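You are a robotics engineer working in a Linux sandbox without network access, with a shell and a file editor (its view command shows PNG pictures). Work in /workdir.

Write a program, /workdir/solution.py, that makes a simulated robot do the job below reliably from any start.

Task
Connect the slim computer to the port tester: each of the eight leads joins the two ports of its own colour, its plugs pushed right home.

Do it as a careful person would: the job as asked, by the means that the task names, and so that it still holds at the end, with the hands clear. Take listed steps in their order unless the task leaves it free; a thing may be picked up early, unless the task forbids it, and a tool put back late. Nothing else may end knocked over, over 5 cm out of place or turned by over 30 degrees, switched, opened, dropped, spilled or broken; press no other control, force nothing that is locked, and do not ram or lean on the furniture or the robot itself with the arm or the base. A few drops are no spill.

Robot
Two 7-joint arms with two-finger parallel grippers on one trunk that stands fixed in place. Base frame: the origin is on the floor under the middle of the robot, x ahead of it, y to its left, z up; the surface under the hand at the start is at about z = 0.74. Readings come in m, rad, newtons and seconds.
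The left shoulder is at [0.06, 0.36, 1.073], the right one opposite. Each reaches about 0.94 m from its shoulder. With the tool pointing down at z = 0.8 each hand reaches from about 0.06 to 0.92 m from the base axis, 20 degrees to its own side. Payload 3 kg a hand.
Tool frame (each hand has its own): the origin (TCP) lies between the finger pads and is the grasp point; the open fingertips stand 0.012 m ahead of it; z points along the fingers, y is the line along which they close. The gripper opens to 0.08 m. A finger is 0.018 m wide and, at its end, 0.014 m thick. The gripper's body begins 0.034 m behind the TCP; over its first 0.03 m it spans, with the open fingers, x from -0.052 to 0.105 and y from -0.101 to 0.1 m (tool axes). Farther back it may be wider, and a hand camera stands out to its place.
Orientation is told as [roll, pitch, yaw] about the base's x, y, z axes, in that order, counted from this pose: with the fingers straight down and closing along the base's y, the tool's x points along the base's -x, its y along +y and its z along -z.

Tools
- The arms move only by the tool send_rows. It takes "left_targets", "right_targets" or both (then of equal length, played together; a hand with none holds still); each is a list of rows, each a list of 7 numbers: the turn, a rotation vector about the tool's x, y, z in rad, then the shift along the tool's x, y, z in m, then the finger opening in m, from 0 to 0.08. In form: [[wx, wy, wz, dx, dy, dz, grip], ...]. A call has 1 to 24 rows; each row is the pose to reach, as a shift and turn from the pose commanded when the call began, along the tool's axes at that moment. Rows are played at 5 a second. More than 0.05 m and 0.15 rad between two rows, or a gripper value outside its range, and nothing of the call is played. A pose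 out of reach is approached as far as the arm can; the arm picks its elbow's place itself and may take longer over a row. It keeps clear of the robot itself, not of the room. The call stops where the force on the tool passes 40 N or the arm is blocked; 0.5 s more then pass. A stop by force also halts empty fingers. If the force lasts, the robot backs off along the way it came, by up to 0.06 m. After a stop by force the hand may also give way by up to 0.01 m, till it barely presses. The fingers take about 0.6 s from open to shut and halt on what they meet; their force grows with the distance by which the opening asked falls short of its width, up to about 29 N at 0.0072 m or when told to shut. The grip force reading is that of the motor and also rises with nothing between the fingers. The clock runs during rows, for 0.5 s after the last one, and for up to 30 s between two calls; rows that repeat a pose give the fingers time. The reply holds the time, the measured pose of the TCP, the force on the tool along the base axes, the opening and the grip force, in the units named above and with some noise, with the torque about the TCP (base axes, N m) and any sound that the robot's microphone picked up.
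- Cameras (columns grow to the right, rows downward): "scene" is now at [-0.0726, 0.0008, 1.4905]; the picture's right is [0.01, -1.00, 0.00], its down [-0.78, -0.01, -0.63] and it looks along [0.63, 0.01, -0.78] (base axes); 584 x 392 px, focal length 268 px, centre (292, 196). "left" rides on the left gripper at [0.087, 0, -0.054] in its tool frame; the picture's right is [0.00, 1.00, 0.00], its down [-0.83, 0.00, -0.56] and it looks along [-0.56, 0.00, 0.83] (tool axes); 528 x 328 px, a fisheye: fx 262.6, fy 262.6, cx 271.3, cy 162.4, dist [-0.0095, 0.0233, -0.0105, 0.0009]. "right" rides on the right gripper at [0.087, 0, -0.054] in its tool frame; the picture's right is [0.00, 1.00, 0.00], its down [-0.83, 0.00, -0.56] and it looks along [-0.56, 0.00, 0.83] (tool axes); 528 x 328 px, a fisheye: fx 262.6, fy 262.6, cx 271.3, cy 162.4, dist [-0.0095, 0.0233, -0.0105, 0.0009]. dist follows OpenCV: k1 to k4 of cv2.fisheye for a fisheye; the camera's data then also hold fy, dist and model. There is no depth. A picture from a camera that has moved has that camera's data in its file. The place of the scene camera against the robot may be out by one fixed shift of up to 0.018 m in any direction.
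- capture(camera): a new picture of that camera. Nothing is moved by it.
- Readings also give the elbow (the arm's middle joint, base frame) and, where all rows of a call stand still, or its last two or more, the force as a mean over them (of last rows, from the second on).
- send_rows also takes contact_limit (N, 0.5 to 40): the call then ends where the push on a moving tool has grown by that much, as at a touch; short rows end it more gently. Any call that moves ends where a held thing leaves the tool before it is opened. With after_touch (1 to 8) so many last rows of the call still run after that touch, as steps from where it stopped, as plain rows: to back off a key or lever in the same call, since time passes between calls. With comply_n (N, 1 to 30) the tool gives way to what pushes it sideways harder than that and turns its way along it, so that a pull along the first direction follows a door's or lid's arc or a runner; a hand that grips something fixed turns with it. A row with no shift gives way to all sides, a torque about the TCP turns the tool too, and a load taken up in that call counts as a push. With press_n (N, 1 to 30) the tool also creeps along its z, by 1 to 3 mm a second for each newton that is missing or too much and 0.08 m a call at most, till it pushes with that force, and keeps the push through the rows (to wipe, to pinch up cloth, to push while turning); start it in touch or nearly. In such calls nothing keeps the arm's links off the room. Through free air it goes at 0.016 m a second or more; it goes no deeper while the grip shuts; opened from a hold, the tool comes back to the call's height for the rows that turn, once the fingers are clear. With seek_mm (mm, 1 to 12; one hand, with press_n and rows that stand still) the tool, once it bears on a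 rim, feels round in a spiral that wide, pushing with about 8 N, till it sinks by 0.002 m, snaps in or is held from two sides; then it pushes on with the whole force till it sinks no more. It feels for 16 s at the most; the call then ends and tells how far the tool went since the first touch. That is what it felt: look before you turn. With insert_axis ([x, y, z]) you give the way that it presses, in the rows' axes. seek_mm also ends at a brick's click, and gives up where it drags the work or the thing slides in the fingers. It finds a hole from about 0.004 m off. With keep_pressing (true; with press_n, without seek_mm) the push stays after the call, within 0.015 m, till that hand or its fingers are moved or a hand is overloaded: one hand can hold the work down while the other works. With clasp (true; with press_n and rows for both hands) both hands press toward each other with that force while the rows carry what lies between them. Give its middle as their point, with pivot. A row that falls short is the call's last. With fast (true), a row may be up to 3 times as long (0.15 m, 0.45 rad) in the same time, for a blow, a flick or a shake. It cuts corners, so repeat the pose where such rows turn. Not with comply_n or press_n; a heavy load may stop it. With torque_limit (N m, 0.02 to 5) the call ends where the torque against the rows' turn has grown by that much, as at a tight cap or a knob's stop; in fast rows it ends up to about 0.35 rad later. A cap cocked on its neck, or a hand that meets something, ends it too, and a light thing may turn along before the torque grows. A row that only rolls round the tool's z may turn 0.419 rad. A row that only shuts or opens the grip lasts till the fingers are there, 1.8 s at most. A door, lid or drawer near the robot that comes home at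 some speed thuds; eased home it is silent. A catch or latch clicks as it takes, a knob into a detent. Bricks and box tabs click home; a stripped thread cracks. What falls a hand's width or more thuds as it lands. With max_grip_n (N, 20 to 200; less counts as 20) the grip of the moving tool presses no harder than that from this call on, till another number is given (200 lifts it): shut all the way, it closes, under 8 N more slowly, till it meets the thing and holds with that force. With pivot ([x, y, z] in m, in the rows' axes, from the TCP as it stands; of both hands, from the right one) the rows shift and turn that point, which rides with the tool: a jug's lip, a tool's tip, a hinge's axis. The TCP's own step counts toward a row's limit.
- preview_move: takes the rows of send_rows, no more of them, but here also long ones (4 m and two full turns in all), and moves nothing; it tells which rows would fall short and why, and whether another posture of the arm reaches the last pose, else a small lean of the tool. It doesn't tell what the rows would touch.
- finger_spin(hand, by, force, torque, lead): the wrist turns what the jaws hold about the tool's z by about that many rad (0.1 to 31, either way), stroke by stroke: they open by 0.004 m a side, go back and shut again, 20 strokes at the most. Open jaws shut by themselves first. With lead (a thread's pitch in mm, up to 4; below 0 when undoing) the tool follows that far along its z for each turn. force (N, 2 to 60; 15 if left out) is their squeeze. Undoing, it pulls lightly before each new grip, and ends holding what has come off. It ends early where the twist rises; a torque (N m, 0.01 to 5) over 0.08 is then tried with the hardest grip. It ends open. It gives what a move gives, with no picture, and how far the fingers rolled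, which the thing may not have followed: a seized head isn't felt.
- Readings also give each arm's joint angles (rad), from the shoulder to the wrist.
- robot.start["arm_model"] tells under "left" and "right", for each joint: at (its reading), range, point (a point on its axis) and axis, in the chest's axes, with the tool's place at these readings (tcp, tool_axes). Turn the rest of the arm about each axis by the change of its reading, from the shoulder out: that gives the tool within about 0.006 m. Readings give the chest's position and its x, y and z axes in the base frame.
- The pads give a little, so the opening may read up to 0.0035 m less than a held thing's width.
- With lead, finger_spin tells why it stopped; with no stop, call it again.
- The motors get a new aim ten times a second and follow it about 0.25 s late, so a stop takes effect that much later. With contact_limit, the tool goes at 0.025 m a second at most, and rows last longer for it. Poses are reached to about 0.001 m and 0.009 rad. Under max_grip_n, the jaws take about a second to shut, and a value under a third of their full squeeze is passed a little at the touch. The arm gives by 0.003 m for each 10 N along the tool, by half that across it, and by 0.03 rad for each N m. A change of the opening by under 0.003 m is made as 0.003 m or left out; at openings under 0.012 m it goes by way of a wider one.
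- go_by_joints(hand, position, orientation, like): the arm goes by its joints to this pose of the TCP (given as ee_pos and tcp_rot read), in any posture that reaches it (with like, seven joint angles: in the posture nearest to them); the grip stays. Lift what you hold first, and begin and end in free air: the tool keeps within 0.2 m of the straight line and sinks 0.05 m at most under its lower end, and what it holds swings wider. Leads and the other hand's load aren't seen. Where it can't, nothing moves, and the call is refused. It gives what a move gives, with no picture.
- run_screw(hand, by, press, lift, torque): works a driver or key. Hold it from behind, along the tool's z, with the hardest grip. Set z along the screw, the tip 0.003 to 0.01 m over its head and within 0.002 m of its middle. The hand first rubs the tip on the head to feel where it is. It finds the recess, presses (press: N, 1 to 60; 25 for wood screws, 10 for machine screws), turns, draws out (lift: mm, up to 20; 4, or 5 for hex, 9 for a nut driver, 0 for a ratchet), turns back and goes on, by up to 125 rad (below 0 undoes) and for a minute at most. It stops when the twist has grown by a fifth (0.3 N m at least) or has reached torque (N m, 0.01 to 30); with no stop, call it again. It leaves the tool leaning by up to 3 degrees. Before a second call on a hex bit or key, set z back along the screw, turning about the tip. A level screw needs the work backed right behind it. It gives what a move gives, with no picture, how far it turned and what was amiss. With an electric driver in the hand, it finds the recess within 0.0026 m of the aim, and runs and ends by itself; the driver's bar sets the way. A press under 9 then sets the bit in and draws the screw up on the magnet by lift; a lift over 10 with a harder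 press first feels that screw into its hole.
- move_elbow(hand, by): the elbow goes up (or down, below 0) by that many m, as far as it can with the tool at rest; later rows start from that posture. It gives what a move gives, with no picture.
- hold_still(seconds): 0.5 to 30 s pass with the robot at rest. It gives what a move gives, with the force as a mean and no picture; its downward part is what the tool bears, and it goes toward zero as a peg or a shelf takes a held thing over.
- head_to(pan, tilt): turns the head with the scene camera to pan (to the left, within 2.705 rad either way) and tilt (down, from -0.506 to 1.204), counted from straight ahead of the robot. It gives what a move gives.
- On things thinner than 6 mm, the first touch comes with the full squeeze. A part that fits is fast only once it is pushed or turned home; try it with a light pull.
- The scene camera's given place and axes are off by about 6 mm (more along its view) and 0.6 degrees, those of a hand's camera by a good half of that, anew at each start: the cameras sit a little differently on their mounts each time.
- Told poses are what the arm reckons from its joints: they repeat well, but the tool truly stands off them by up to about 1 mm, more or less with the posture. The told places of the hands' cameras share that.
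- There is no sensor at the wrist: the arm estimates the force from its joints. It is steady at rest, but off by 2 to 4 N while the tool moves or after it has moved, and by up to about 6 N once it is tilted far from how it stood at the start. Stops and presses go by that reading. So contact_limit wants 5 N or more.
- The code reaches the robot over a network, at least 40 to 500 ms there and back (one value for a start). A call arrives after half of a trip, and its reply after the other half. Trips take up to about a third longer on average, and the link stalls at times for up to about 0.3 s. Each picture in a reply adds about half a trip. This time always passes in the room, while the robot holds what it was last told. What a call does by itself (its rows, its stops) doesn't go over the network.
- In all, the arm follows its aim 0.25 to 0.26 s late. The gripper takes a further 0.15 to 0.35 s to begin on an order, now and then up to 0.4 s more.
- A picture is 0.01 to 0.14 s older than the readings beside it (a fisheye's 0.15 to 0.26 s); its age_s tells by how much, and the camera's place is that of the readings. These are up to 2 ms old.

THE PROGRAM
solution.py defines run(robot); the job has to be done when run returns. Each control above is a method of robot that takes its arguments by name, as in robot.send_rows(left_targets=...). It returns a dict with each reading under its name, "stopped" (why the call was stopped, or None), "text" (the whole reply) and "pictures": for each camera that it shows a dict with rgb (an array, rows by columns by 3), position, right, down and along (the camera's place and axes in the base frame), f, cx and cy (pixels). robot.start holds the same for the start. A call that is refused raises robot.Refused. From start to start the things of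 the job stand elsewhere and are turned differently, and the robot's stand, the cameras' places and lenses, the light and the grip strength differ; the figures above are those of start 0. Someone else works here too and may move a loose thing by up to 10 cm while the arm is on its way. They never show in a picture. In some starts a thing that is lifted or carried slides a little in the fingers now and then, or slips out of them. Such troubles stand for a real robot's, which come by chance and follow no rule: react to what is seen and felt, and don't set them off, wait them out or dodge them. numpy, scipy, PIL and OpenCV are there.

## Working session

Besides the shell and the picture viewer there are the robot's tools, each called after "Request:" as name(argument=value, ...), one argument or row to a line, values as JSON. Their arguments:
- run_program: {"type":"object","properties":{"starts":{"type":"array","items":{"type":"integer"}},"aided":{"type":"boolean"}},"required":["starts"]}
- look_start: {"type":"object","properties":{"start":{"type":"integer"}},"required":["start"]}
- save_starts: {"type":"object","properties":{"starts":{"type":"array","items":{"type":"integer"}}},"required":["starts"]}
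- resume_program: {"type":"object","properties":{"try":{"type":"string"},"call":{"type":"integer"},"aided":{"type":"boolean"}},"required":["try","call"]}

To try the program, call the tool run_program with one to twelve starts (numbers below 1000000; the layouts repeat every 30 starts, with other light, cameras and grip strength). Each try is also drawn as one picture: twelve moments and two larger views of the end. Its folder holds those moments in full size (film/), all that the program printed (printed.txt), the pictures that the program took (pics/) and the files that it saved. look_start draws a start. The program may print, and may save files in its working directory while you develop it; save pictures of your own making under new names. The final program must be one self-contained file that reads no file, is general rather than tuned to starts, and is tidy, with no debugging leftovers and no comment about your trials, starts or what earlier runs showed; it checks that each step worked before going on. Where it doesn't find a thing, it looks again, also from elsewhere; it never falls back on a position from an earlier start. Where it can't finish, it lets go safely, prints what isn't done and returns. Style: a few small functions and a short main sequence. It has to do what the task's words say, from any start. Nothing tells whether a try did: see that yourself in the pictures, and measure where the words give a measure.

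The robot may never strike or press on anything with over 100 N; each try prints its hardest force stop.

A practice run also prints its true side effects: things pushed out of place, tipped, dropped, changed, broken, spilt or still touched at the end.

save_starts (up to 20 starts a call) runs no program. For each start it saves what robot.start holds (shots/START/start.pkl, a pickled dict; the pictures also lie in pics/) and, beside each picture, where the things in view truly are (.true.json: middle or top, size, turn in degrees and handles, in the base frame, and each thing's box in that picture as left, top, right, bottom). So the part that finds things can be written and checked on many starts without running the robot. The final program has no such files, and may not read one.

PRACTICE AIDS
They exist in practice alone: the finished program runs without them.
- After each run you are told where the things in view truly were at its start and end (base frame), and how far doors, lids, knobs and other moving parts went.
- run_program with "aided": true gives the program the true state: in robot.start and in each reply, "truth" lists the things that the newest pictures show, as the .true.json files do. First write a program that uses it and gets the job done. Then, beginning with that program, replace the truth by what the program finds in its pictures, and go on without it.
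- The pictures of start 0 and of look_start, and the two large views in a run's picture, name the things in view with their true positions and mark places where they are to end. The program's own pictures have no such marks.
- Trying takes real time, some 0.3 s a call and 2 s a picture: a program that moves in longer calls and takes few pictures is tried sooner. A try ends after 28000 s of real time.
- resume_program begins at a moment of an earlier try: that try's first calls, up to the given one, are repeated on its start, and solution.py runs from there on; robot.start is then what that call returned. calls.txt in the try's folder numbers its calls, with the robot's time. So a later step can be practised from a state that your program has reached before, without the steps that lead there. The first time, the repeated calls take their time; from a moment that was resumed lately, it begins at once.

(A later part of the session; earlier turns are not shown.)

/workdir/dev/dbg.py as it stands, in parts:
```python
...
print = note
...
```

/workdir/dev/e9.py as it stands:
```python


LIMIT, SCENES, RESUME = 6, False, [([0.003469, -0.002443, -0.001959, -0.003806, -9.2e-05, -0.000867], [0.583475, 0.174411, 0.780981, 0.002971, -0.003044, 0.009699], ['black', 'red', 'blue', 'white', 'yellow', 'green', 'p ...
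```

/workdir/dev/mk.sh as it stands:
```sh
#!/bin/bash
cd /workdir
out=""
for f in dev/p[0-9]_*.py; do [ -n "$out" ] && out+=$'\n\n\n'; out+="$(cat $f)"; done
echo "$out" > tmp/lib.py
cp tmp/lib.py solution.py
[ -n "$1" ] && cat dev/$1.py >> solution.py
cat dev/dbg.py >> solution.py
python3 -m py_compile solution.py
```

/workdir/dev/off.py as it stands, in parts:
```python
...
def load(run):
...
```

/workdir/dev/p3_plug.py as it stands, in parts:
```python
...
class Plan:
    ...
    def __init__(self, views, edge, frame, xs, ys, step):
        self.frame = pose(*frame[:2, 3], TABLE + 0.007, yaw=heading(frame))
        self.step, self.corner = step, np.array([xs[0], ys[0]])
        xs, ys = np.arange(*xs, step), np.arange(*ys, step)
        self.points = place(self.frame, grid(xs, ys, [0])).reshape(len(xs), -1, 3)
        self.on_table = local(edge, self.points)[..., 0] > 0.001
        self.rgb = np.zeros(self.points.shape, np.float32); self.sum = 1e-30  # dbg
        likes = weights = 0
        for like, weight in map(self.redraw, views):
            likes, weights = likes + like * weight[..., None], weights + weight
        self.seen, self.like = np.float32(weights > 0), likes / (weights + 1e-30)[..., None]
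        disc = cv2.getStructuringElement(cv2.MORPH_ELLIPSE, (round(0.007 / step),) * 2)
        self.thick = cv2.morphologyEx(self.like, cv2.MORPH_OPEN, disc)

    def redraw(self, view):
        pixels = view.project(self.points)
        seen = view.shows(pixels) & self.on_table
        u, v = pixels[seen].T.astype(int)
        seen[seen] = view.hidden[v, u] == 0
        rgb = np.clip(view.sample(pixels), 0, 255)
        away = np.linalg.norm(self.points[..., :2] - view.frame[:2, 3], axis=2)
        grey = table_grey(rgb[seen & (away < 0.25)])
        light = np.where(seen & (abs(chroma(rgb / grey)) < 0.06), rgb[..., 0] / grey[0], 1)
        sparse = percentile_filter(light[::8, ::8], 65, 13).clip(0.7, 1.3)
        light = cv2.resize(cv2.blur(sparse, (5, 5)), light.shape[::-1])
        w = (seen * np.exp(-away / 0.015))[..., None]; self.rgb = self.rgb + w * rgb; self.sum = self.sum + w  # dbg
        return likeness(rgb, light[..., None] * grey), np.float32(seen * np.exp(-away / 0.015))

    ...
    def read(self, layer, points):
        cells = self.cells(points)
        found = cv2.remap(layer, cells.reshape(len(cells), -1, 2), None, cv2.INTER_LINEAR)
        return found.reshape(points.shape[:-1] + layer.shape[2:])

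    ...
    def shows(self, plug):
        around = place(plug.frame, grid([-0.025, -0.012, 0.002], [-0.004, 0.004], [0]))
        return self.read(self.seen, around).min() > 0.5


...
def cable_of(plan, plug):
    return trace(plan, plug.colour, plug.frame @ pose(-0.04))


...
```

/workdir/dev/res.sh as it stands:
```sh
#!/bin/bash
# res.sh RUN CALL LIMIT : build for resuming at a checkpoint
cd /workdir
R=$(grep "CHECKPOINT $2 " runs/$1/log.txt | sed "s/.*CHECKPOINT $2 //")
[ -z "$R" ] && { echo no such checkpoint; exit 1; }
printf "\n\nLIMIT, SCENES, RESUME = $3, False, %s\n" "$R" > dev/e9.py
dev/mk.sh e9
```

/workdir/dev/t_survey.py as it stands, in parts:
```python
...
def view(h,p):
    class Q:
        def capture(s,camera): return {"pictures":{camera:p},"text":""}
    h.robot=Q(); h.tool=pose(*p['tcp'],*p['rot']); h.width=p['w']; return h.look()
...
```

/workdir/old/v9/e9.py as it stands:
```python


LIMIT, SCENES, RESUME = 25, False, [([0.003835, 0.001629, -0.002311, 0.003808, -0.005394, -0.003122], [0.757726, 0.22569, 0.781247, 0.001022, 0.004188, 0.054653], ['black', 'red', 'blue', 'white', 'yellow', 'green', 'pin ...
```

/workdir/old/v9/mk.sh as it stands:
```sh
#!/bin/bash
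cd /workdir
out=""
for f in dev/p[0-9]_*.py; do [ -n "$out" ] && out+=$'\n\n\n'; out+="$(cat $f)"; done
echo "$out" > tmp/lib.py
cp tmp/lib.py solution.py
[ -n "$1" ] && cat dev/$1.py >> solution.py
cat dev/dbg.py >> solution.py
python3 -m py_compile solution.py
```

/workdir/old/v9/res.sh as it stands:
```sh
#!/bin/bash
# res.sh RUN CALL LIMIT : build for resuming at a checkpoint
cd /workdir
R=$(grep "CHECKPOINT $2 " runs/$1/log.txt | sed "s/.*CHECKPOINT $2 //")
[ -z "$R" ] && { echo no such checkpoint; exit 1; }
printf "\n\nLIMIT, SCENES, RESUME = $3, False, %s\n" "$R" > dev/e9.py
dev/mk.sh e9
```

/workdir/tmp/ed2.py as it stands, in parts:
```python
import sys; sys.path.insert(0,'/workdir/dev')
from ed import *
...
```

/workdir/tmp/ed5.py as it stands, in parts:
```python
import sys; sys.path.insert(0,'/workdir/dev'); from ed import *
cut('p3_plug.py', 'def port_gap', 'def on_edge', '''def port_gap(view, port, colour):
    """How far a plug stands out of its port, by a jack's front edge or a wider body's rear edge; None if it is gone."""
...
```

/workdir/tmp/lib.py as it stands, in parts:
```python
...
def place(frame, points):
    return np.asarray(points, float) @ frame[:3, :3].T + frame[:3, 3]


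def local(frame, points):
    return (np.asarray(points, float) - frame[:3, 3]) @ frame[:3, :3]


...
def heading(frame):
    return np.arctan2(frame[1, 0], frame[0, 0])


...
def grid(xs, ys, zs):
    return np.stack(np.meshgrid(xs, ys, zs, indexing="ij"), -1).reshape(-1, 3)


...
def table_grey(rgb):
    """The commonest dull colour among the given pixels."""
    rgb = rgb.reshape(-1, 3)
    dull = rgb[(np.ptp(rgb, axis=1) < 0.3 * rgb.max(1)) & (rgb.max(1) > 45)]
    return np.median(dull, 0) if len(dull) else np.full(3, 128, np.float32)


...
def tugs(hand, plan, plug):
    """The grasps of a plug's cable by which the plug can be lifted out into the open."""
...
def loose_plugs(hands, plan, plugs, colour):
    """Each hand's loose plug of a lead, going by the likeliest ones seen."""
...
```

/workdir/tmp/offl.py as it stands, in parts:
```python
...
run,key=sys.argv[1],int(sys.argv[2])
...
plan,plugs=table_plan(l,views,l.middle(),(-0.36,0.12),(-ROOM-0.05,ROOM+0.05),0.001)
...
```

View /workdir/tmp/a.png

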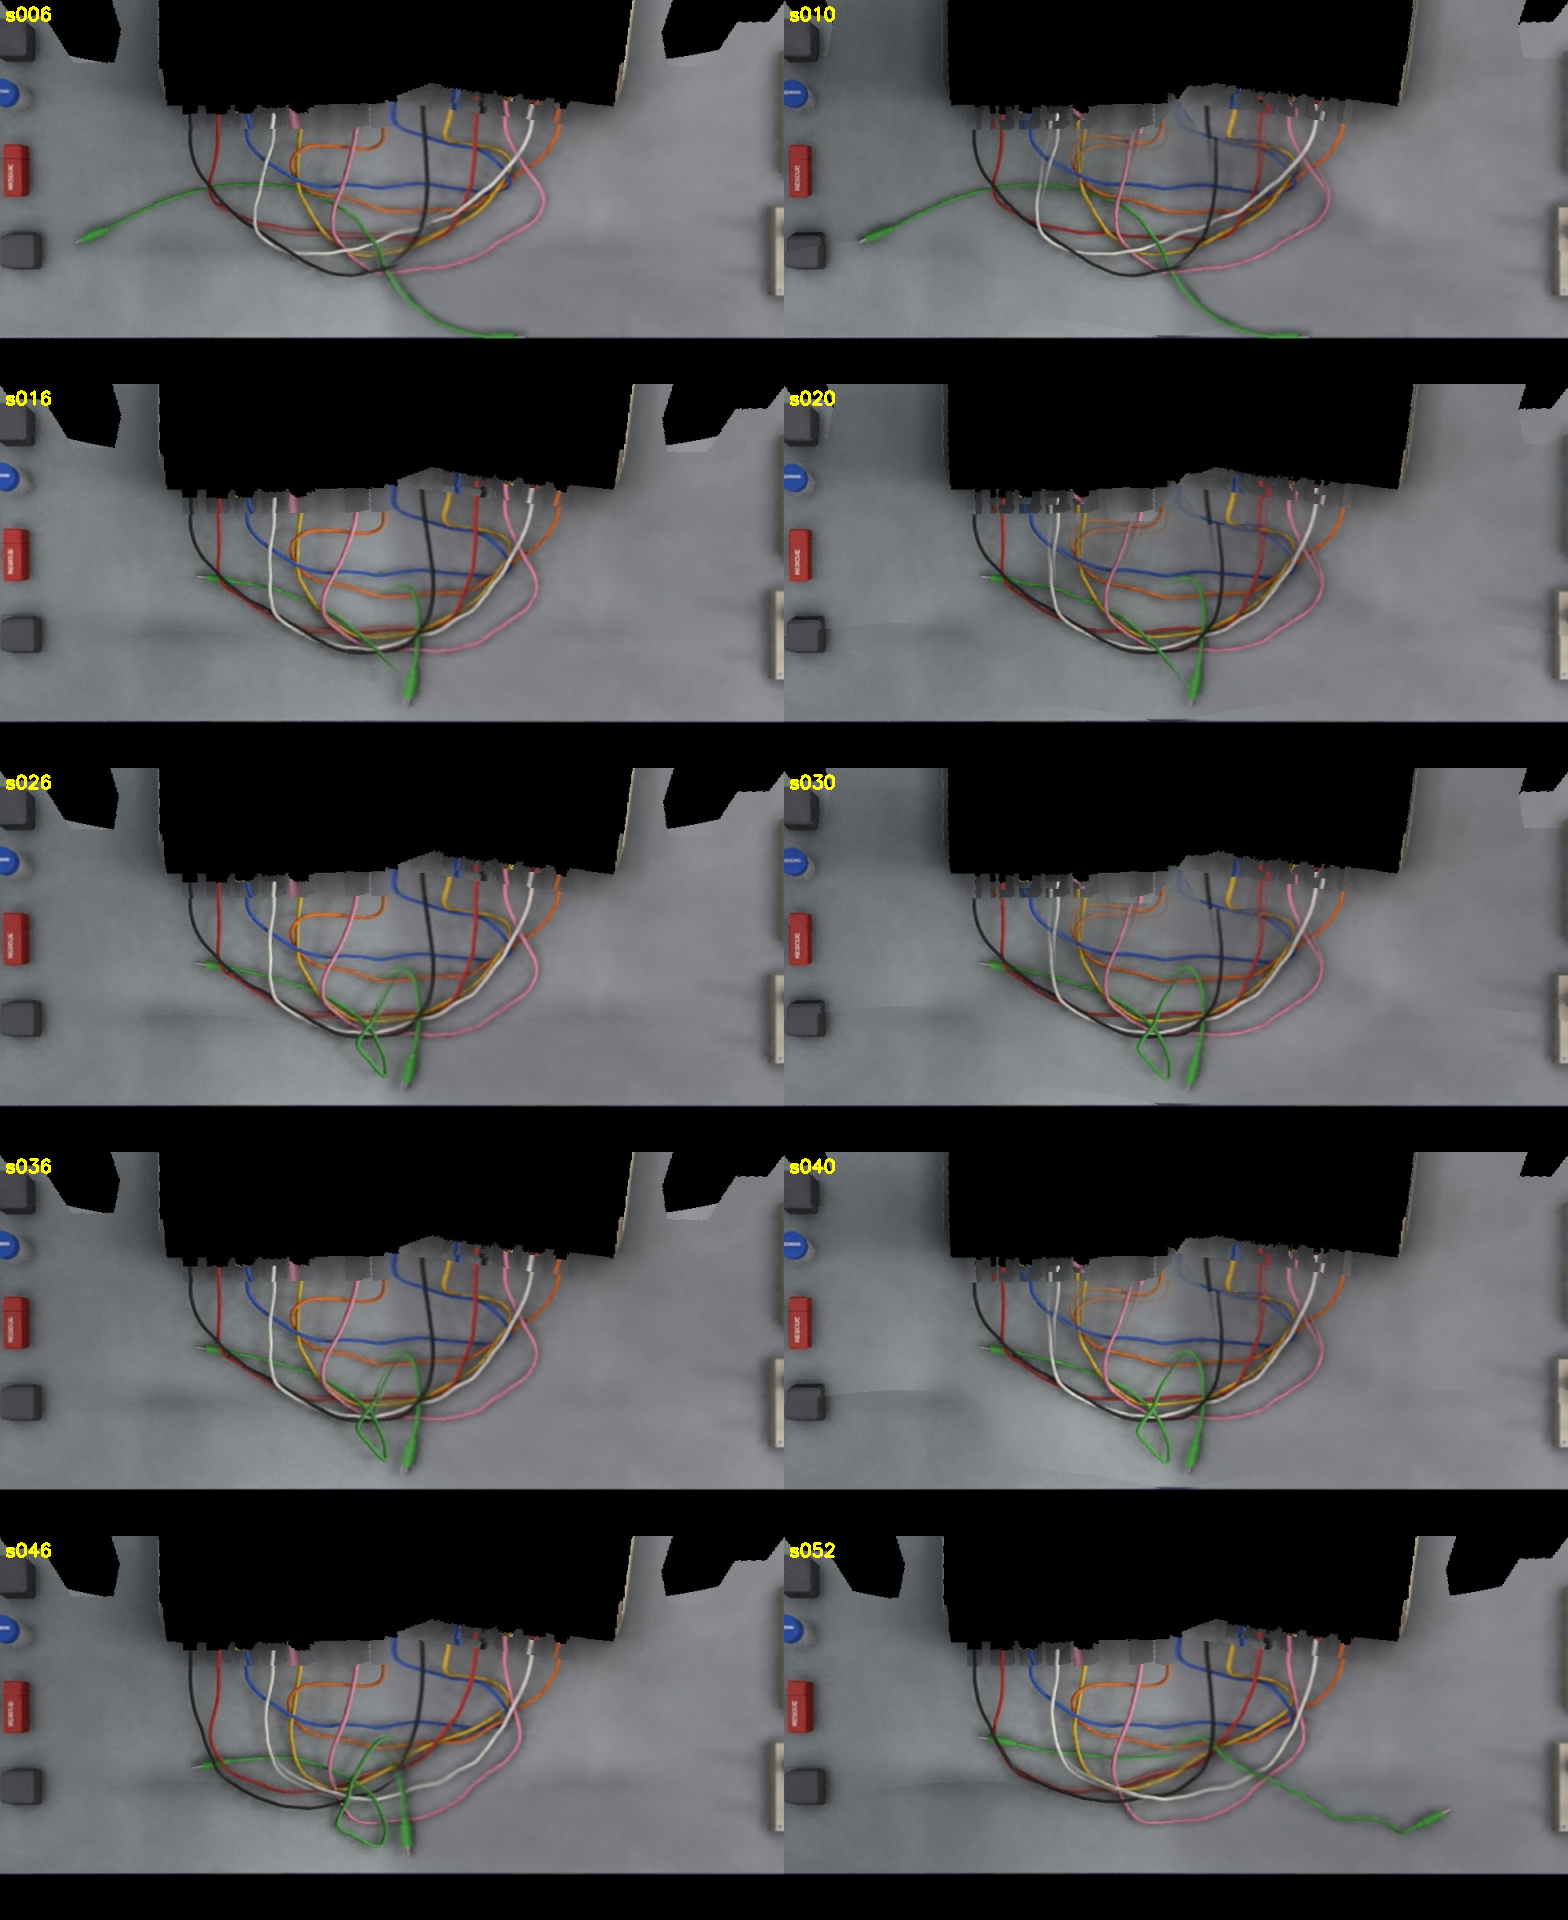

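```bash
cd /workdir; cat tmp/offl.py; grep -o "CHECKPOINT 615 .*" runs/047_start27/log.txt | cut -c1-1500
```

```text
import sys,pickle,re,ast,numpy as np
exec(open('/workdir/tmp/lib.py').read())
def note(*a): print(*a)
def dump_plan(*a): pass
np.set_printoptions(legacy='1.25',precision=3,suppress=True,linewidth=170)
run,key=sys.argv[1],int(sys.argv[2])
pics=pickle.load(open(f'/workdir/runs/{run}/pics.pkl','rb'))
st=pickle.load(open('/workdir/shots/0/start.pkl','rb'))
class R: start=st
hands=l,r=Hand(R,'left'),Hand(R,'right'); l.other,r.other=r,l
cps=[(int(m[1]),ast.literal_eval(m[2])) for m in re.finditer(r' p(\d+)\] CHECKPOINT \d+ (.*)',open(f'/workdir/runs/{run}/log.txt').read())]
cp=([c for p,c in cps if p<=key] or [cps[0][1]])[-1]
for h,(m,b,o,home) in zip(hands,cp): h.mount,h.box,h.order,h.home=np.array(m),pose(*b),o,set(home) if cps[0][0]<=key else set(); h.first_box=h.box
m=re.search(r'table edge \[([^\]]*)\]',open(f'/workdir/runs/{run}/log.txt').read()); l.edge=r.edge=pose(*map(float,m[1].split()))
views=[]
import resource
N=int(sys.argv[3]) if len(sys.argv)>3 else 4
for k in range(key-N,key):
    p=pics[str(k)]; h=l if p['side']=='left' else r; views.append(View(p,h.mount))
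print('RSS0',resource.getrusage(0).ru_maxrss/1024)
for h,v in zip(hands,views[2:]): follow_box(h,v)
plan,plugs=table_plan(l,views,l.middle(),(-0.36,0.12),(-ROOM-0.05,ROOM+0.05),0.001)
for h in hands:
    h.tries['box']=9; ease_back(h,plan,plugs)
jobs=jobs_in_sight(hands,plan,plugs)
for j in sorted(jobs,key=job_cost): print(round(job_cost(j),2),[(e.hand.side,e.plug.colour,e.way.deed,round(e.way.cost,2),e.way.width,round(exposure(l,e.plug.frame),2)) for e in j])
import resource; print('RSS MB',resource.getrusage(0).ru_maxrss/1024)
CHECKPOINT 615 [([0.003469, -0.002443, -0.001959, -0.003806, -9.2e-05, -0.000867], [0.583475, 0.174411, 0.780981, 0.002971, -0.003044, 0.009699], ['black', 'red', 'blue', 'white', 'yellow', 'green', 'pink', 'orange'], ['black', 'blue', 'orange', 'pink', 'red', 'white', 'yellow']), ([-0.002683, -0.000948, -0.004982, -0.00537, 0.002772, 0.00631], [0.599376, -0.119606, 0.780984, 0.004351, 0.003449, -0.128588], ['blue', 'black', 'yellow', 'red', 'pink', 'white', 'orange', 'green'], ['black', 'blue', 'orange', 'pink', 'red', 'white', 'yellow'])]
```

```bash
cd /workdir; dev/mk.sh e7; cat > tmp/t1.py <<'E'
exec(open('/workdir/tmp/offl.py').read())
plug=loose_plugs(hands,plan,plugs,'green')[r]
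pts,along=cable_of(plan,plug)
print(len(pts),along.max(), plug.frame[:3,3], r.edge[:3,3])
for w in tugs(r,plan,plug):
    fr=w.frame
    footprint = place(fr, grid(np.linspace(-0.011, 0.011, 12), np.linspace(-0.026, 0.026, 27), [0]))
    print(round(w.cost,2), round(w.end[0,3],3), fr[:3,3], round(heading(fr),2), np.sort(plan.read(plan.like,footprint),0)[-6:].mean(0).round(1))
E
python3 tmp/t1.py 048_start27 10 8 | tail -40
```

```text
  end white right 0 [-0.236 -0.156 -1.701] NO WAY
  end yellow left 0 [-0.231 -0.076  1.581] NO WAY
  end yellow right 0 [-0.236 -0.156 -1.701] NO WAY
  end green left 1.49 [-0.178  0.385  1.97 ] insert 0.0
  end green right 0 [-0.308 -0.161 -1.701] tug 4.93
  end pink left 0 [ 0.006 -0.084  1.581] tug 3.7
  end pink right 0 [-0.014 -0.017 -1.701] tug 3.22
  end orange right 0.91 [-0.025 -0.216 -0.453] rake 4.0
  end orange left 0 [-0.009  0.048  1.581] tug 7.94
-9.02 [('left', 'blue', 'move', 1.4, 0.016, 1.0)]
-7.45 [('left', 'pink', 'tug', 3.7, 0.004, 1.0)]
-7.34 [('right', 'black', 'comb', 3.72, 0.08, 0.76)]
-7.25 [('right', 'orange', 'rake', 4.0, 0.08, 1.0)]
-4.44 [('right', 'blue', 'comb', 4.87, 0.08, 1.0)]
-3.83 [('left', 'black', 'tug', 2.9, 0.004, 1.0)]
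-3.6 [('right', 'pink', 'tug', 3.22, 0.004, 1.0)]
-3.02 [('left', 'orange', 'tug', 7.94, 0.004, 1.0)]
9.61 [('right', 'green', 'tug', 4.93, 0.004, 0.0)]
RSS MB 347.78125
250 0.5515241723482412 [ 0.283 -0.133  0.747] [0.287 0.027 0.74 ]
5.77 -0.06 [ 0.294 -0.074  0.753] -1.82 [0.6 0.  0.1 0.  0.  1.  0.  0. ]
6.62 -0.07 [ 0.296 -0.064  0.753] -1.92 [0.6 0.  0.1 0.  0.  1.  0.  0. ]
5.38 -0.08 [ 0.299 -0.057  0.753] -1.91 [0.5 0.  0.1 0.  0.  1.  0.  0. ]
4.93 -0.09 [ 0.3   -0.052  0.753] -1.95 [0.5 0.  0.1 0.  0.  1.  0.  0. ]
5.98 -0.1 [ 0.301 -0.051  0.753] -0.0 [0.1 0.  0.  0.  0.  1.  0.  0. ]
6.06 -0.11 [ 0.301 -0.051  0.753] -0.0 [0.1 0.  0.  0.  0.  1.  0.  0. ]
6.14 -0.12 [ 0.301 -0.051  0.753] -0.0 [0.1 0.  0.  0.  0.  1.  0.  0. ]
12.0 -0.16 [0.377 0.036 0.753] -0.0 [1.  0.1 0.  0.  0.  0.9 1.  0. ]
12.08 -0.17 [0.377 0.036 0.753] -0.0 [1.  0.1 0.  0.  0.  0.9 1.  0. ]
12.16 -0.18 [0.377 0.036 0.753] -0.0 [1.  0.1 0.  0.  0.  0.9 1.  0. ]
12.24 -0.19 [0.377 0.036 0.753] -0.0 [1.  0.1 0.  0.  0.  0.9 1.  0. ]
12.33 -0.2 [0.38  0.037 0.753] -2.75 [1.  0.1 0.  0.  0.7 0.9 1.  0. ]
12.37 -0.21 [0.387 0.039 0.753] -2.84 [1.  0.1 0.  0.  0.8 0.9 1.  0. ]
8.43 -0.22 [0.395 0.043 0.753] -2.73 [0.1 0.5 0.  0.4 0.8 0.9 1.  0. ]
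8.41 -0.23 [0.405 0.048 0.753] -2.55 [0.1 0.7 0.  1.  0.8 0.9 0.9 0.2]
8.1 -0.24 [0.413 0.054 0.753] -2.53 [0.2 0.7 0.  1.  0.8 1.  0.  0.3]
8.18 -0.25 [0.421 0.059 0.753] -2.51 [0.2 0.7 0.  1.  0.1 1.  0.  0.3]
8.32 -0.26 [0.428 0.065 0.753] -2.48 [0.  0.8 0.  0.  0.  1.  0.  0.9]
5.47 -0.27 [0.437 0.072 0.753] -2.36 [0.  0.7 0.  0.  0.  1.  0.1 1. ]
8.24 -0.28 [0.444 0.079 0.753] -2.26 [0.  0.3 0.  0.  0.  1.  1.  1. ]
```

```bash
cd /workdir; grep -E "  end green right|JOB|table edge" runs/047_start27/log.txt | cut -c1-160 | head -70; echo; for r in runs/04[4-7]_*; do python3 - $r <<'E'
import sys,re
r=sys.argv[1]
try: t=open(r+'/log.txt').read()
except: sys.exit()
xs=[(float(m[3]),m[1],m[2]) for m in re.finditer(r'  end (\w+) (\w+) 1\.\d+ \[\s*(-?[\d.]+)',t)]
if xs: print(r,sorted(xs)[:1],sum(x[0]<-0.27 for x in xs))
E
done
```

```text
[43 t=62 p18] table edge [0.2876 0.0275 0.74   0.     0.     0.    ] 337.97815
[49 t=66 p22]   end green right 1.49 [-0.086 -0.207 -1.883] rake 1.8
[50 t=72 p22] JOB right green rake 1.8
[71 t=119 p30]   end green right 1.5 [-0.118 -0.207 -1.913] insert 1.0
[72 t=124 p30] JOB right green move 2.2
[93 t=190 p36]   end green right 1.49 [-0.261 -0.139 -1.423] insert 0.0
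[94 t=195 p36] JOB left blue comb 3.52
[112 t=241 p42]   end green right 1.5 [-0.269 -0.145 -1.223] insert 0.0
[113 t=246 p42] JOB left blue move 2.2
[135 t=306 p48]   end green right 1.5 [-0.275 -0.149 -1.223] insert 1.0
[136 t=311 p48] JOB left yellow insert 1.0
[146 t=326 p50] JOB right yellow insert 0.71
[208 t=455 p58]   end green right 1.5 [-0.278 -0.149 -1.313] insert 0.98
[209 t=461 p58] JOB left orange insert 0.03
[218 t=474 p60] JOB right orange insert 0.0
[277 t=600 p68]   end green right 1.5 [-0.279 -0.148 -1.373] insert 0.36
[278 t=607 p68] JOB left blue insert 1.0
[287 t=621 p70] JOB right blue insert 0.0
[342 t=744 p78]   end green right 1.5 [-0.277 -0.149 -1.313] insert 1.0
[343 t=750 p78] JOB left pink insert 0.0
[353 t=765 p80] JOB right pink insert 0.0
[412 t=893 p88]   end green right 1.49 [-0.279 -0.148 -1.343] insert 0.12
[413 t=899 p88] JOB left red insert 0.21
[425 t=917 p90] JOB right red insert 0.21
[481 t=1038 p98]   end green right 1.49 [-0.279 -0.149 -1.373] insert 0.59
[482 t=1044 p98] JOB left white insert 0.21
[499 t=1071 p100] JOB right white insert 0.0
[554 t=1192 p108]   end green right 1.49 [-0.28  -0.151 -1.423] insert 1.0
[555 t=1197 p108] JOB left black insert 0.21
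[566 t=1214 p110] JOB right black insert 0.0
[627 t=1335 p122]   end green right 0.89 [-0.223  0.007  0.77 ] move 3.21
[628 t=1342 p122] JOB left green move 1.2
[654 t=1395 p132]   end green right 0 [-0.227 -0.053 -1.701] tug 4.66
[655 t=1401 p132] JOB right green tug 4.66
[678 t=1467 p142]   end green right 0.79 [-0.222 -0.011  1.09 ] insert 3.0
[679 t=1474 p142] JOB right green insert 3.0
[702 t=1526 p152]   end green right 0 [-0.23  -0.056 -1.702] tug 15.54
[703 t=1532 p152] JOB right green tug 15.54
[726 t=1594 p162]   end green right 0 [-0.227 -0.059 -1.702] tug 16.26
[727 t=1600 p162] JOB right green tug 16.26
[754 t=1667 p173]   end green right 0.95 [-0.242 -0.033  0.83 ] insert 0.8
[755 t=1673 p173] JOB left green rake 0.8
[782 t=1718 p185]   end green right 0.86 [-0.245 -0.04   0.77 ] move 2.8
[783 t=1723 p185] JOB left green move 2.0
[809 t=1773 p195]   end green right 0.88 [-0.295 -0.057 -2.313] insert 0.8
[810 t=1778 p195] JOB right green insert 0.8
[833 t=1829 p205]   end green right 0.93 [-0.298 -0.061 -2.283] insert 2.31
[834 t=1835 p205] JOB right green insert 2.31
[857 t=1886 p215]   end green right 0 [-0.257 -0.047 -1.702] tug 9.42
[858 t=1892 p215] JOB right green tug 9.42
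[881 t=1958 p225]   end green right 0.77 [-0.261 -0.013  1.   ] insert 2.43
[882 t=1963 p225] JOB right green insert 2.43
[905 t=2015 p235]   end green right 0 [-0.278 -0.068 -1.702] tug 5.86
[906 t=2021 p235] JOB right green tug 5.86
[934 t=2102 p245]   end green right 1.39 [-0.231 -0.074  1.97 ] move 8.2
[935 t=2108 p245] JOB left green comb 5.36
[958 t=2153 p255]   end green right 1.25 [-0.236 -0.073  1.94 ] move 6.73
[1001 t=2206 p277]   end green right 1.25 [-0.236 -0.073  1.94 ] move 6.99
[1002 t=2211 p277] JOB left white tug 3.46
[1032 t=2295 p288]   end green right 1.09 [-0.196 -0.029  2.06 ] move 8.2
[1072 t=2343 p309]   end green right 1.1 [-0.196 -0.029  2.06 ] move 8.2
[1073 t=2349 p309] JOB right white move 4.2
[1092 t=2388 p319]   end green right 1.08 [-0.197 -0.028  2.06 ] move 8.2
[1093 t=2393 p319] JOB right white move 5.09
[1121 t=2461 p330]   end green right 1.19 [-0.194 -0.029  2.03 ] move 8.2
[1122 t=2466 p330] JOB left green comb 6.28
[1145 t=2514 p340]   end green right 1.25 [-0.196 -0.03   2.06 ] move 8.2
[1146 t=2519 p340] JOB left green comb 7.08
[1173 t=2566 p351]   end green right 1.43 [-0.198 -0.028  2.14 ] move 8.2
[1228 t=2639 p371]   end green right 1.0 [-0.144 -0.109 -0.913] move 9.37

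runs/044_start181 [(-0.293, 'black', 'left')] 18
runs/044_start183 [(-0.303, 'white', 'left')] 23
runs/044_start184 [(-0.301, 'black', 'right')] 39
runs/044_start188 [(-0.289, 'black', 'right')] 15
runs/044_start189 [(-0.277, 'black', 'left')] 10
runs/044_start42 [(-0.281, 'black', 'left')] 58
runs/044_start44 [(-0.26, 'black', 'left')] 0
runs/044_start45 [(-0.279, 'white', 'left')] 9
runs/044_start46 [(-0.299, 'black', 'right')] 13
runs/044_start47 [(-0.302, 'orange', 'left')] 29
runs/045_start20 [(-0.316, 'green', 'right')] 96
runs/045_start21 [(-0.295, 'white', 'left')] 40
runs/045_start211 [(-0.287, 'black', 'left')] 13
runs/045_start213 [(-0.304, 'white', 'left')] 25
runs/045_start214 [(-0.298, 'black', 'right')] 6
runs/045_start22 [(-0.299, 'black', 'right')] 24
runs/045_start222 [(-0.281, 'black', 'left')] 30
runs/045_start226 [(-0.3, 'black', 'right')] 16
runs/045_start227 [(-0.31, 'black', 'right')] 21
runs/045_start23 [(-0.276, 'black', 'left')] 11
runs/045_start24 [(-0.267, 'black', 'right')] 0
runs/045_start25 [(-0.294, 'black', 'left')] 24
runs/047_start244 [(-0.3, 'black', 'right')] 26
runs/047_start247 [(-0.293, 'black', 'left')] 24
runs/047_start256 [(-0.299, 'black', 'right')] 17
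runs/047_start257 [(-0.278, 'white', 'left')] 12
runs/047_start26 [(-0.282, 'white', 'left')] 16
runs/047_start260 [(-0.298, 'black', 'right')] 52
runs/047_start262 [(-0.3, 'black', 'right')] 38
runs/047_start27 [(-0.28, 'green', 'right')] 13
runs/047_start28 [(-0.3, 'black', 'right')] 46
runs/047_start29 [(-0.293, 'white', 'left')] 21
```

```bash
cd /workdir; cat > tmp/t2.py <<'E'
import pickle,numpy as np,cv2,glob
ims=[]
for r in ['047_start27','047_start244','047_start257','047_start260','047_start262','047_start26','047_start28','047_start29','047_start256']:
    p=pickle.load(open(f'/workdir/runs/{r}/pics.pkl','rb'))
    keys=sorted(int(k) for k in p)
    ks=[k for k in keys if k in (18,19)] or keys[:1]
    ims.append(p[str(ks[0])]['rgb'])
    del p
rows=[np.hstack(ims[i:i+3]) for i in range(0,9,3)]
cv2.imwrite('/workdir/tmp/a.png',np.vstack(rows)[...,::-1])
E
python3 tmp/t2.py
```

```text
(no output)
```

View /workdir/tmp/a.png

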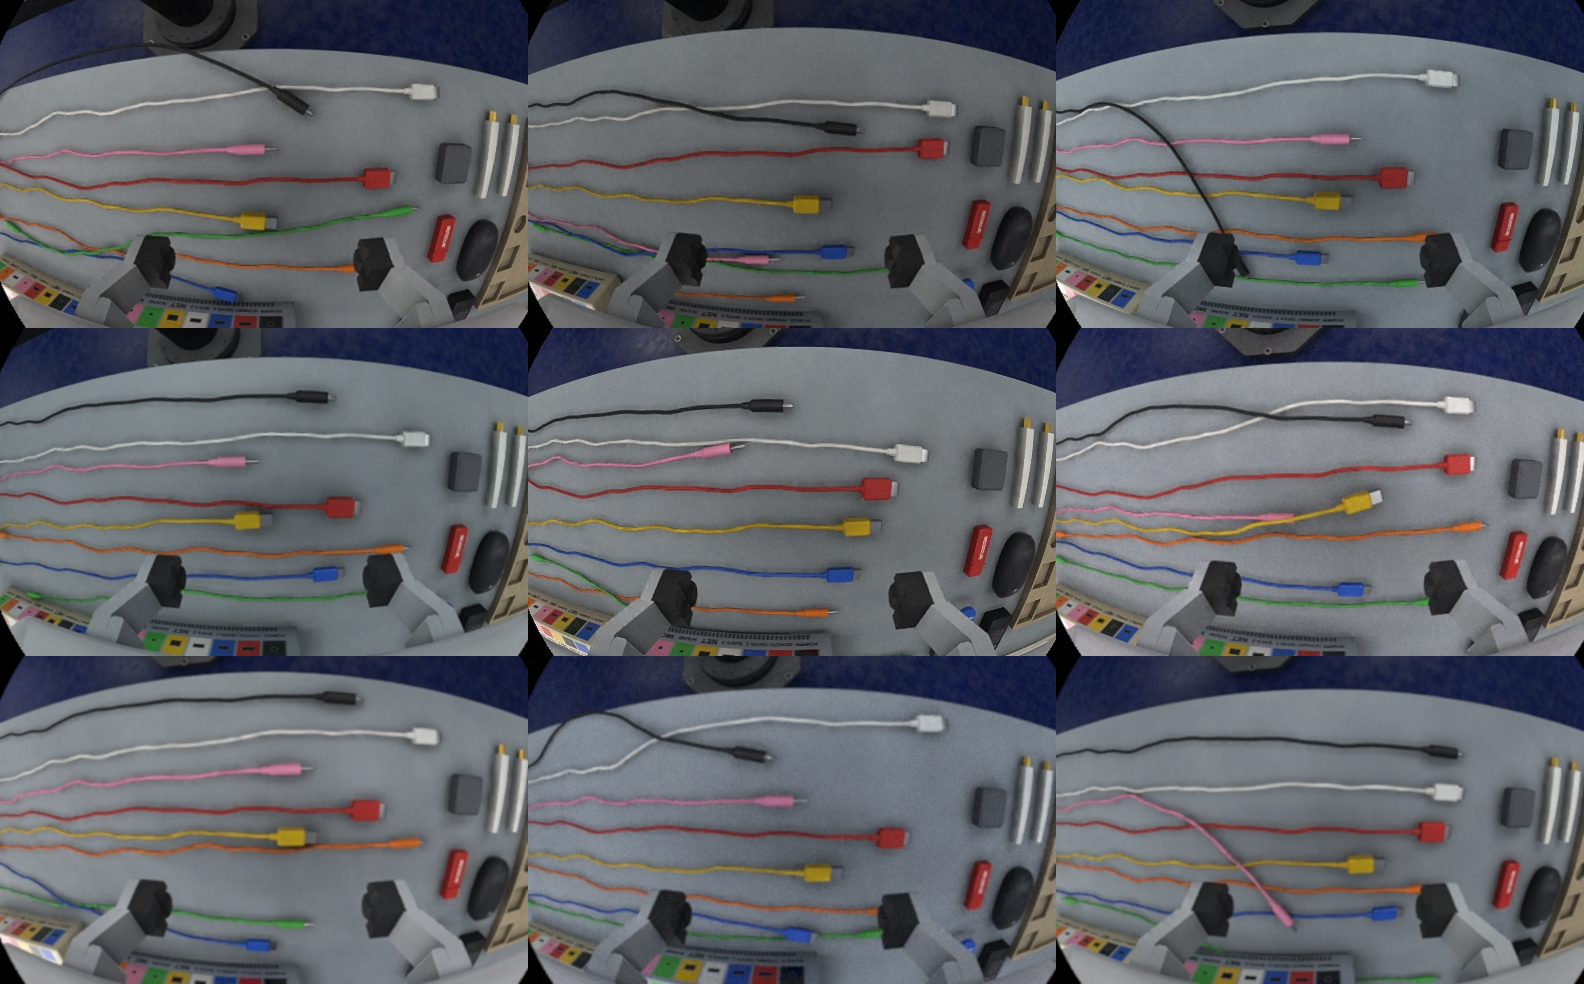

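```bash
cd /workdir; mkdir -p old/v12; cp dev/p[0-9]_*.py old/v12/; python3 - <<'E'
import sys; sys.path.insert(0,'/workdir/dev'); from ed import *
sub('p3_plug.py',
'''        self.on_table = local(edge, self.points)[..., 0] > 0.001
''','''        self.from_edge = local(edge, self.points)[..., 0]
''',
'''        seen = view.shows(pixels) & self.on_table
''','''        seen = view.shows(pixels) & (self.from_edge > -0.03)
''',
'''        grey = table_grey(rgb[seen & (away < 0.25)])
''','''        grey = table_grey(rgb[seen & (self.from_edge > 0) & (away < 0.25)])
        rgb[(self.from_edge < 0.001) & (rgb.max(-1) < 0.95 * grey.max())] = grey  # the dark floor beyond the table
''')
E
dev/mk.sh e7; python3 tmp/offl.py 048_start27 10 8 | grep -E "end green"; python3 tmp/offl.py 048_start27 6 4 | grep -E "end green"; python3 tmp/offl.py 047_start27 22 | grep -E "end "; grep -E "p22\]   end" runs/047_start27/log.txt | cut -c1-120
```

```text
  end green left 1.49 [-0.178  0.385  1.97 ] insert 0.0
  end green right 1.48 [-0.301 -0.154 -1.593] insert 0.0
  end green left 1.49 [-0.178  0.385  1.97 ] insert 0.0
  end green right 1.48 [-0.301 -0.154 -1.593] insert 0.0
  end green left 1.45 [-0.179  0.386  1.97 ] insert 0.0
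  end green right 1.48 [-0.301 -0.154 -1.593] insert 0.0
  end green left 1.45 [-0.179  0.386  1.97 ] insert 0.0
  end green right 1.48 [-0.301 -0.154 -1.593] insert 0.0
  end black left 1.48 [-0.245  0.286  1.03 ] insert 1.0
  end black right 1.5 [-0.251 -0.313 -1.253] insert 0.0
  end red left 1.38 [-0.178  0.376  1.66 ] insert 0.0
  end red right 1.47 [-0.212 -0.25  -1.823] insert 0.0
  end blue left 1.46 [-0.019  0.207  1.29 ] comb 3.64
  end blue right 1.43 [-0.048 -0.418 -1.543] insert 0.0
  end white left 1.5 [-0.271  0.423  1.63 ] insert 0.0
  end white right 1.43 [-0.241 -0.211 -1.593] insert 0.0
  end yellow left 1.49 [-0.13   0.246  1.51 ] insert 1.0
  end yellow right 1.43 [-0.167 -0.38  -1.623] insert 0.9
  end green left 1.49 [-0.138  0.409  1.69 ] insert 0.0
  end green right 1.49 [-0.086 -0.207 -1.883] rake 1.8
  end pink left 1.5 [-0.206  0.243  1.51 ] insert 0.0
  end pink right 1.5 [-0.196 -0.385 -1.573] insert 1.04
  end orange left 1.5 [-0.063  0.366  1.54 ] insert 0.0
  end orange right 1.49 [-0.094 -0.263 -1.573] rake 1.24
[49 t=66 p22]   end black left 1.48 [-0.245  0.286  1.03 ] insert 1.0
[49 t=66 p22]   end black right 1.5 [-0.251 -0.313 -1.253] insert 0.0
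[49 t=66 p22]   end red left 1.38 [-0.178  0.376  1.66 ] insert 0.0
[49 t=66 p22]   end red right 1.47 [-0.212 -0.25  -1.823] insert 0.0
[49 t=66 p22]   end blue left 1.46 [-0.019  0.207  1.29 ] comb 3.64
[49 t=66 p22]   end blue right 1.43 [-0.048 -0.418 -1.543] insert 0.0
[49 t=66 p22]   end white left 1.5 [-0.271  0.423  1.63 ] insert 0.0
[49 t=66 p22]   end white right 1.42 [-0.241 -0.211 -1.593] insert 0.0
[49 t=66 p22]   end yellow left 1.49 [-0.13   0.246  1.51 ] insert 1.0
[49 t=66 p22]   end yellow right 1.43 [-0.167 -0.38  -1.623] insert 0.89
[49 t=66 p22]   end green left 1.49 [-0.138  0.409  1.69 ] insert 0.0
[49 t=66 p22]   end green right 1.49 [-0.086 -0.207 -1.883] rake 1.8
[49 t=66 p22]   end pink left 1.5 [-0.206  0.243  1.51 ] insert 0.0
[49 t=66 p22]   end pink right 1.5 [-0.196 -0.385 -1.573] insert 1.04
[49 t=66 p22]   end orange left 1.5 [-0.063  0.367  1.54 ] insert 0.0
[49 t=66 p22]   end orange right 1.49 [-0.094 -0.263 -1.573] rake 1.23
```

```bash
cd /workdir; cat > tmp/t3.py <<'E'
import sys,re,subprocess
for r in sys.argv[1:]:
    t=open(f'/workdir/runs/{r}/log.txt').read()
    k=re.search(r' p(\d+)\]   end',t)[1]
    n='8' if int(k)-int(re.search(r' p(\d+)\] table edge',t)[1])>=8 else '4'
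    code=open('/workdir/tmp/offl.py').read()+'''
off=(plan.from_edge<-0.002)&(plan.seen>0)
print('OFF',(plan.like[off]>0.4).mean(0).round(3),[(p.colour,round(p.score,2)) for p in plugs if local(l.edge,p.frame[:3,3])[0]<0.015])
'''
    out=subprocess.run(['python3','-c',code,r,k,n],capture_output=True,text=True)
    new=sorted(set(re.findall(r'  end (\w+ \w+) [\d.]+ (\[.*\])',out.stdout)))
    old=sorted(set(re.findall(rf' p{k}\]   end (\w+ \w+) [\d.]+ (\[.*\])',t)))
    f=lambda s:[float(x) for x in s.strip('[]').split()]
    print(r,len(new),len(old),[(a,b) for a,b in zip(new,old) if max(abs(x-y) for x,y in zip(f(a[1])[:2],f(b[1])[:2]))>0.003],re.search('OFF.*',out.stdout)[0] if 'OFF' in out.stdout else out.stderr[-300:])
E
python3 tmp/t3.py 047_start244 047_start247 047_start256 047_start257 047_start26 047_start260 047_start262 047_start28 047_start29 045_start20 045_start227 045_start213 045_start22 044_start183 044_start47; dev/res.sh 047_start27 615 4
```

```text
047_start244 16 16 [(('black left', '[-0.224  0.306  1.46 ]'), ('black left', '[-0.234  0.304  1.46 ]')), (('black right', '[-0.288 -0.324 -1.713]'), ('black right', '[-0.299 -0.327 -1.713]')), (('blue left', '[-0.088  0.306  1.57 ]'), ('blue left', '[-0.098  0.304  1.57 ]')), (('blue right', '[-0.079 -0.323 -1.543]'), ('blue right', '[-0.09  -0.325 -1.603]')), (('green left', '[-0.053  0.422  1.48 ]'), ('green left', '[-0.064  0.419  1.57 ]')), (('green right', '[-0.074 -0.209 -1.573]'), ('green right', '[-0.084 -0.211 -1.573]')), (('orange left', '[-0.019  0.246  1.66 ]'), ('orange left', '[-0.028  0.245  1.6  ]')), (('orange right', '[ 0.033 -0.383 -1.453]'), ('orange right', '[ 0.023 -0.384 -1.453]')), (('pink left', '[-0.077  0.218  1.6  ]'), ('pink left', '[-0.088  0.216  1.63 ]')), (('pink right',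 '[-0.102 -0.412 -1.623]'), ('pink right', '[-0.112 -0.414 -1.623]')), (('red left', '[-0.207  0.403  1.6  ]'), ('red left', '[-0.217  0.401  1.6  ]')), (('red right', '[-0.176 -0.228 -1.513]'), ('red right', '[-0.186 -0.23  -1.513]')), (('white left', '[-0.25   0.411  1.57 ]'), ('white left', '[-0.26   0.409  1.57 ]')), (('white right', '[-0.242 -0.226 -1.483]'), ('white right', '[-0.253 -0.228 -1.513]')), (('yellow left', '[-0.149  0.273  1.54 ]'), ('yellow left', '[-0.159  0.271  1.57 ]')), (('yellow right', '[-0.148 -0.357 -1.593]'), ('yellow right', '[-0.158 -0.359 -1.593]'))] OFF [0. 0. 0. 0. 0. 0. 0. 0.] []
047_start247 16 16 [(('white right', '[-0.243 -0.303 -1.513]'), ('white right', '[-0.244 -0.298 -1.573]'))] OFF [0. 0. 0. 0. 0. 0. 0. 0.] []
047_start256 16 16 [] OFF [0. 0. 0. 0. 0. 0. 0. 0.] []
047_start257 16 16 [(('white left', '[-0.278  0.376  1.63 ]'), ('white left', '[-0.277  0.372  1.57 ]'))] OFF [0. 0. 0. 0. 0. 0. 0. 0.] []
047_start26 16 16 [(('pink left', '[-0.17   0.252  1.541]'), ('pink left', '[-0.152 -0.207 -1.313]'))] OFF [0. 0. 0. 0. 0. 0. 0. 0.] []
047_start260 16 16 [] OFF [0. 0. 0. 0. 0. 0. 0. 0.] []
047_start262 16 16 [] OFF [0. 0. 0. 0. 0. 0. 0. 0.] []
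047_start28 16 16 [] OFF [0. 0. 0. 0. 0. 0. 0. 0.] []
047_start29 16 16 [] OFF [0. 0. 0. 0. 0. 0. 0. 0.] []
045_start20 16 16 [] OFF [0. 0. 0. 0. 0. 0. 0. 0.] []
045_start227 16 16 [] OFF [0. 0. 0. 0. 0. 0. 0. 0.] []
045_start213 16 16 [(('black left', '[-0.26   0.312  1.57 ]'), ('black left', '[-0.27   0.309  1.57 ]')), (('black right', '[-0.269 -0.316 -1.603]'), ('black right', '[-0.28  -0.316 -1.573]')), (('blue left', '[-0.095  0.295  1.57 ]'), ('blue left', '[-0.106  0.293  1.57 ]')), (('blue right', '[-0.105 -0.335 -1.593]'), ('blue right', '[-0.116 -0.337 -1.563]')), (('green left', '[-0.01   0.292  1.57 ]'), ('green left', '[-0.021  0.29   1.57 ]')), (('green right', '[-0.002 -0.339 -1.543]'), ('green right', '[-0.012 -0.341 -1.543]')), (('orange left', '[-0.138  0.428  1.57 ]'), ('orange left', '[-0.149  0.427  1.57 ]')), (('orange right', '[-0.161 -0.202 -1.623]'), ('orange right', '[-0.172 -0.203 -1.623]')), (('pink left', '[-0.214  0.255  1.51 ]'), ('pink left', '[-0.225  0.254  1.48 ]')), (('pink right', '[-0.23  -0.373 -1.653]'), ('pink right', '[-0.24  -0.375 -1.653]')), (('red left', '[-0.174  0.331  1.57 ]'), ('red left', '[-0.185  0.33   1.57 ]')), (('red right', '[-0.18  -0.3   -1.573]'), ('red right', '[-0.191 -0.301 -1.573]')), (('white left', '[-0.293  0.35   1.69 ]'), ('white left', '[-0.303  0.348  1.69 ]')), (('white right', '[-0.238 -0.281 -1.513]'), ('white right', '[-0.249 -0.283 -1.513]')), (('yellow left', '[-0.024  0.208  1.4  ]'), ('yellow left', '[-0.035  0.207  1.4  ]')), (('yellow right', '[-0.098 -0.416 -1.713]'), ('yellow right', '[-0.109 -0.417 -1.683]'))] OFF [0. 0. 0. 0. 0. 0. 0. 0.] []
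045_start22 0 16 [] Traceback (most recent call last):
  File "<string>", line 7, in <module>
    pics=pickle.load(open(f'/workdir/runs/{run}/pics.pkl','rb'))
                     ~~~~^^^^^^^^^^^^^^^^^^^^^^^^^^^^^^^^^^^^^^
FileNotFoundError: [Errno 2] No such file or directory: '/workdir/runs/045_start22/pics.pkl'

044_start183 16 16 [(('black left', '[-0.257  0.311  1.54 ]'), ('black left', '[-0.268  0.309  1.54 ]')), (('black right', '[-0.27  -0.315 -1.513]'), ('black right', '[-0.283 -0.316 -1.603]')), (('blue left', '[-0.093  0.295  1.6  ]'), ('blue left', '[-0.104  0.294  1.6  ]')), (('blue right', '[-0.107 -0.335 -1.563]'), ('blue right', '[-0.118 -0.336 -1.563]')), (('green left', '[-0.008  0.289  1.57 ]'), ('green left', '[-0.019  0.289  1.57 ]')), (('green right', '[-0.005 -0.34  -1.573]'), ('green right', '[-0.015 -0.339 -1.543]')), (('orange left', '[-0.136  0.429  1.54 ]'), ('orange left', '[-0.147  0.428  1.57 ]')), (('orange right', '[-0.163 -0.201 -1.623]'), ('orange right', '[-0.174 -0.202 -1.623]')), (('pink left', '[-0.212  0.257  1.48 ]'), ('pink left', '[-0.223  0.254  1.48 ]')), (('pink right', '[-0.232 -0.373 -1.593]'), ('pink right', '[-0.243 -0.374 -1.623]')), (('red left', '[-0.173  0.332  1.57 ]'), ('red left', '[-0.184  0.331  1.57 ]')), (('red right', '[-0.182 -0.3   -1.573]'), ('red right', '[-0.193 -0.301 -1.573]')), (('white left', '[-0.29  0.35  1.63]'), ('white left', '[-0.302  0.349  1.72 ]')), (('white right', '[-0.24  -0.285 -1.543]'), ('white right', '[-0.251 -0.282 -1.543]')), (('yellow left', '[-0.023  0.208  1.4  ]'), ('yellow left', '[-0.033  0.208  1.4  ]')), (('yellow right', '[-0.101 -0.415 -1.683]'), ('yellow right', '[-0.111 -0.416 -1.713]'))] OFF [0. 0. 0. 0. 0. 0. 0. 0.] []
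044_start47 16 16 [] OFF [0. 0. 0. 0. 0. 0. 0. 0.] []
```

Request:
resume_program(
  try="047_start27",
  call=615,
)

```text
start 27: the program ran to its end; ended at 1520 s after 116 calls; force stops 0; side effects: none; picture: runs/049_start27/film.png
truly, at the start (base frame, m): black test lead middle [0.287, 0.019, 0.732]; black test plug middle [0.339, 0.3, 0.746], turned -27.0 degrees; black test plug middle [0.336, -0.272, 0.746], turned -161.0 degrees; red test lead middle [0.417, 0.088, 0.743]; red test plug middle [0.415, 0.39, 0.745], turned 2.0 degrees; red test plug middle [0.383, -0.21, 0.748], turned 163.0 degrees; blue test lead middle [0.54, -0.076, 0.742]; blue test plug middle [0.569, 0.222, 0.744], turned -18.0 degrees; blue test plug middle [0.544, -0.378, 0.744], turned -178.0 degrees; white test lead middle [0.337, 0.136, 0.742]; white test plug middle [0.322, 0.438, 0.744], turned 3.0 degrees; white test plug middle [0.351, -0.165, 0.744], turned 177.0 degrees; yellow test lead middle [0.444, -0.039, 0.742]; yellow test plug middle [0.461, 0.264, 0.746], turned -3.0 degrees; yellow test plug middle [0.426, -0.342, 0.746], turned 177.0 degrees; green test lead middle [0.5, 0.127, 0.744]
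truly, at the end (base frame, m): black test lead middle [0.458, 0.077, 0.762]; black test plug middle [0.595, -0.044, 0.782], turned -98.0 degrees; red test lead middle [0.454, 0.06, 0.754]; red test plug middle [0.57, 0.249, 0.782], turned -89.0 degrees; red test plug middle [0.588, -0.103, 0.782], turned -98.0 degrees; blue test lead middle [0.502, 0.021, 0.759]; blue test plug middle [0.57, 0.219, 0.782], turned -89.0 degrees; blue test plug middle [0.599, -0.014, 0.782], turned -95.0 degrees; white test lead middle [0.447, 0.035, 0.758]; white test plug middle [0.57, 0.189, 0.782], turned -90.0 degrees; white test plug middle [0.58, -0.162, 0.782], turned -98.0 degrees; yellow test lead middle [0.467, 0.01, 0.753]; yellow test plug middle [0.574, 0.159, 0.782], turned -89.0 degrees; yellow test plug middle [0.595, -0.074, 0.782], turned -97.0 degrees; green test lead middle [0.502, 0.023, 0.767]; green test plug middle [0.573, 0.129, 0.782], turned -86.0 degrees
```

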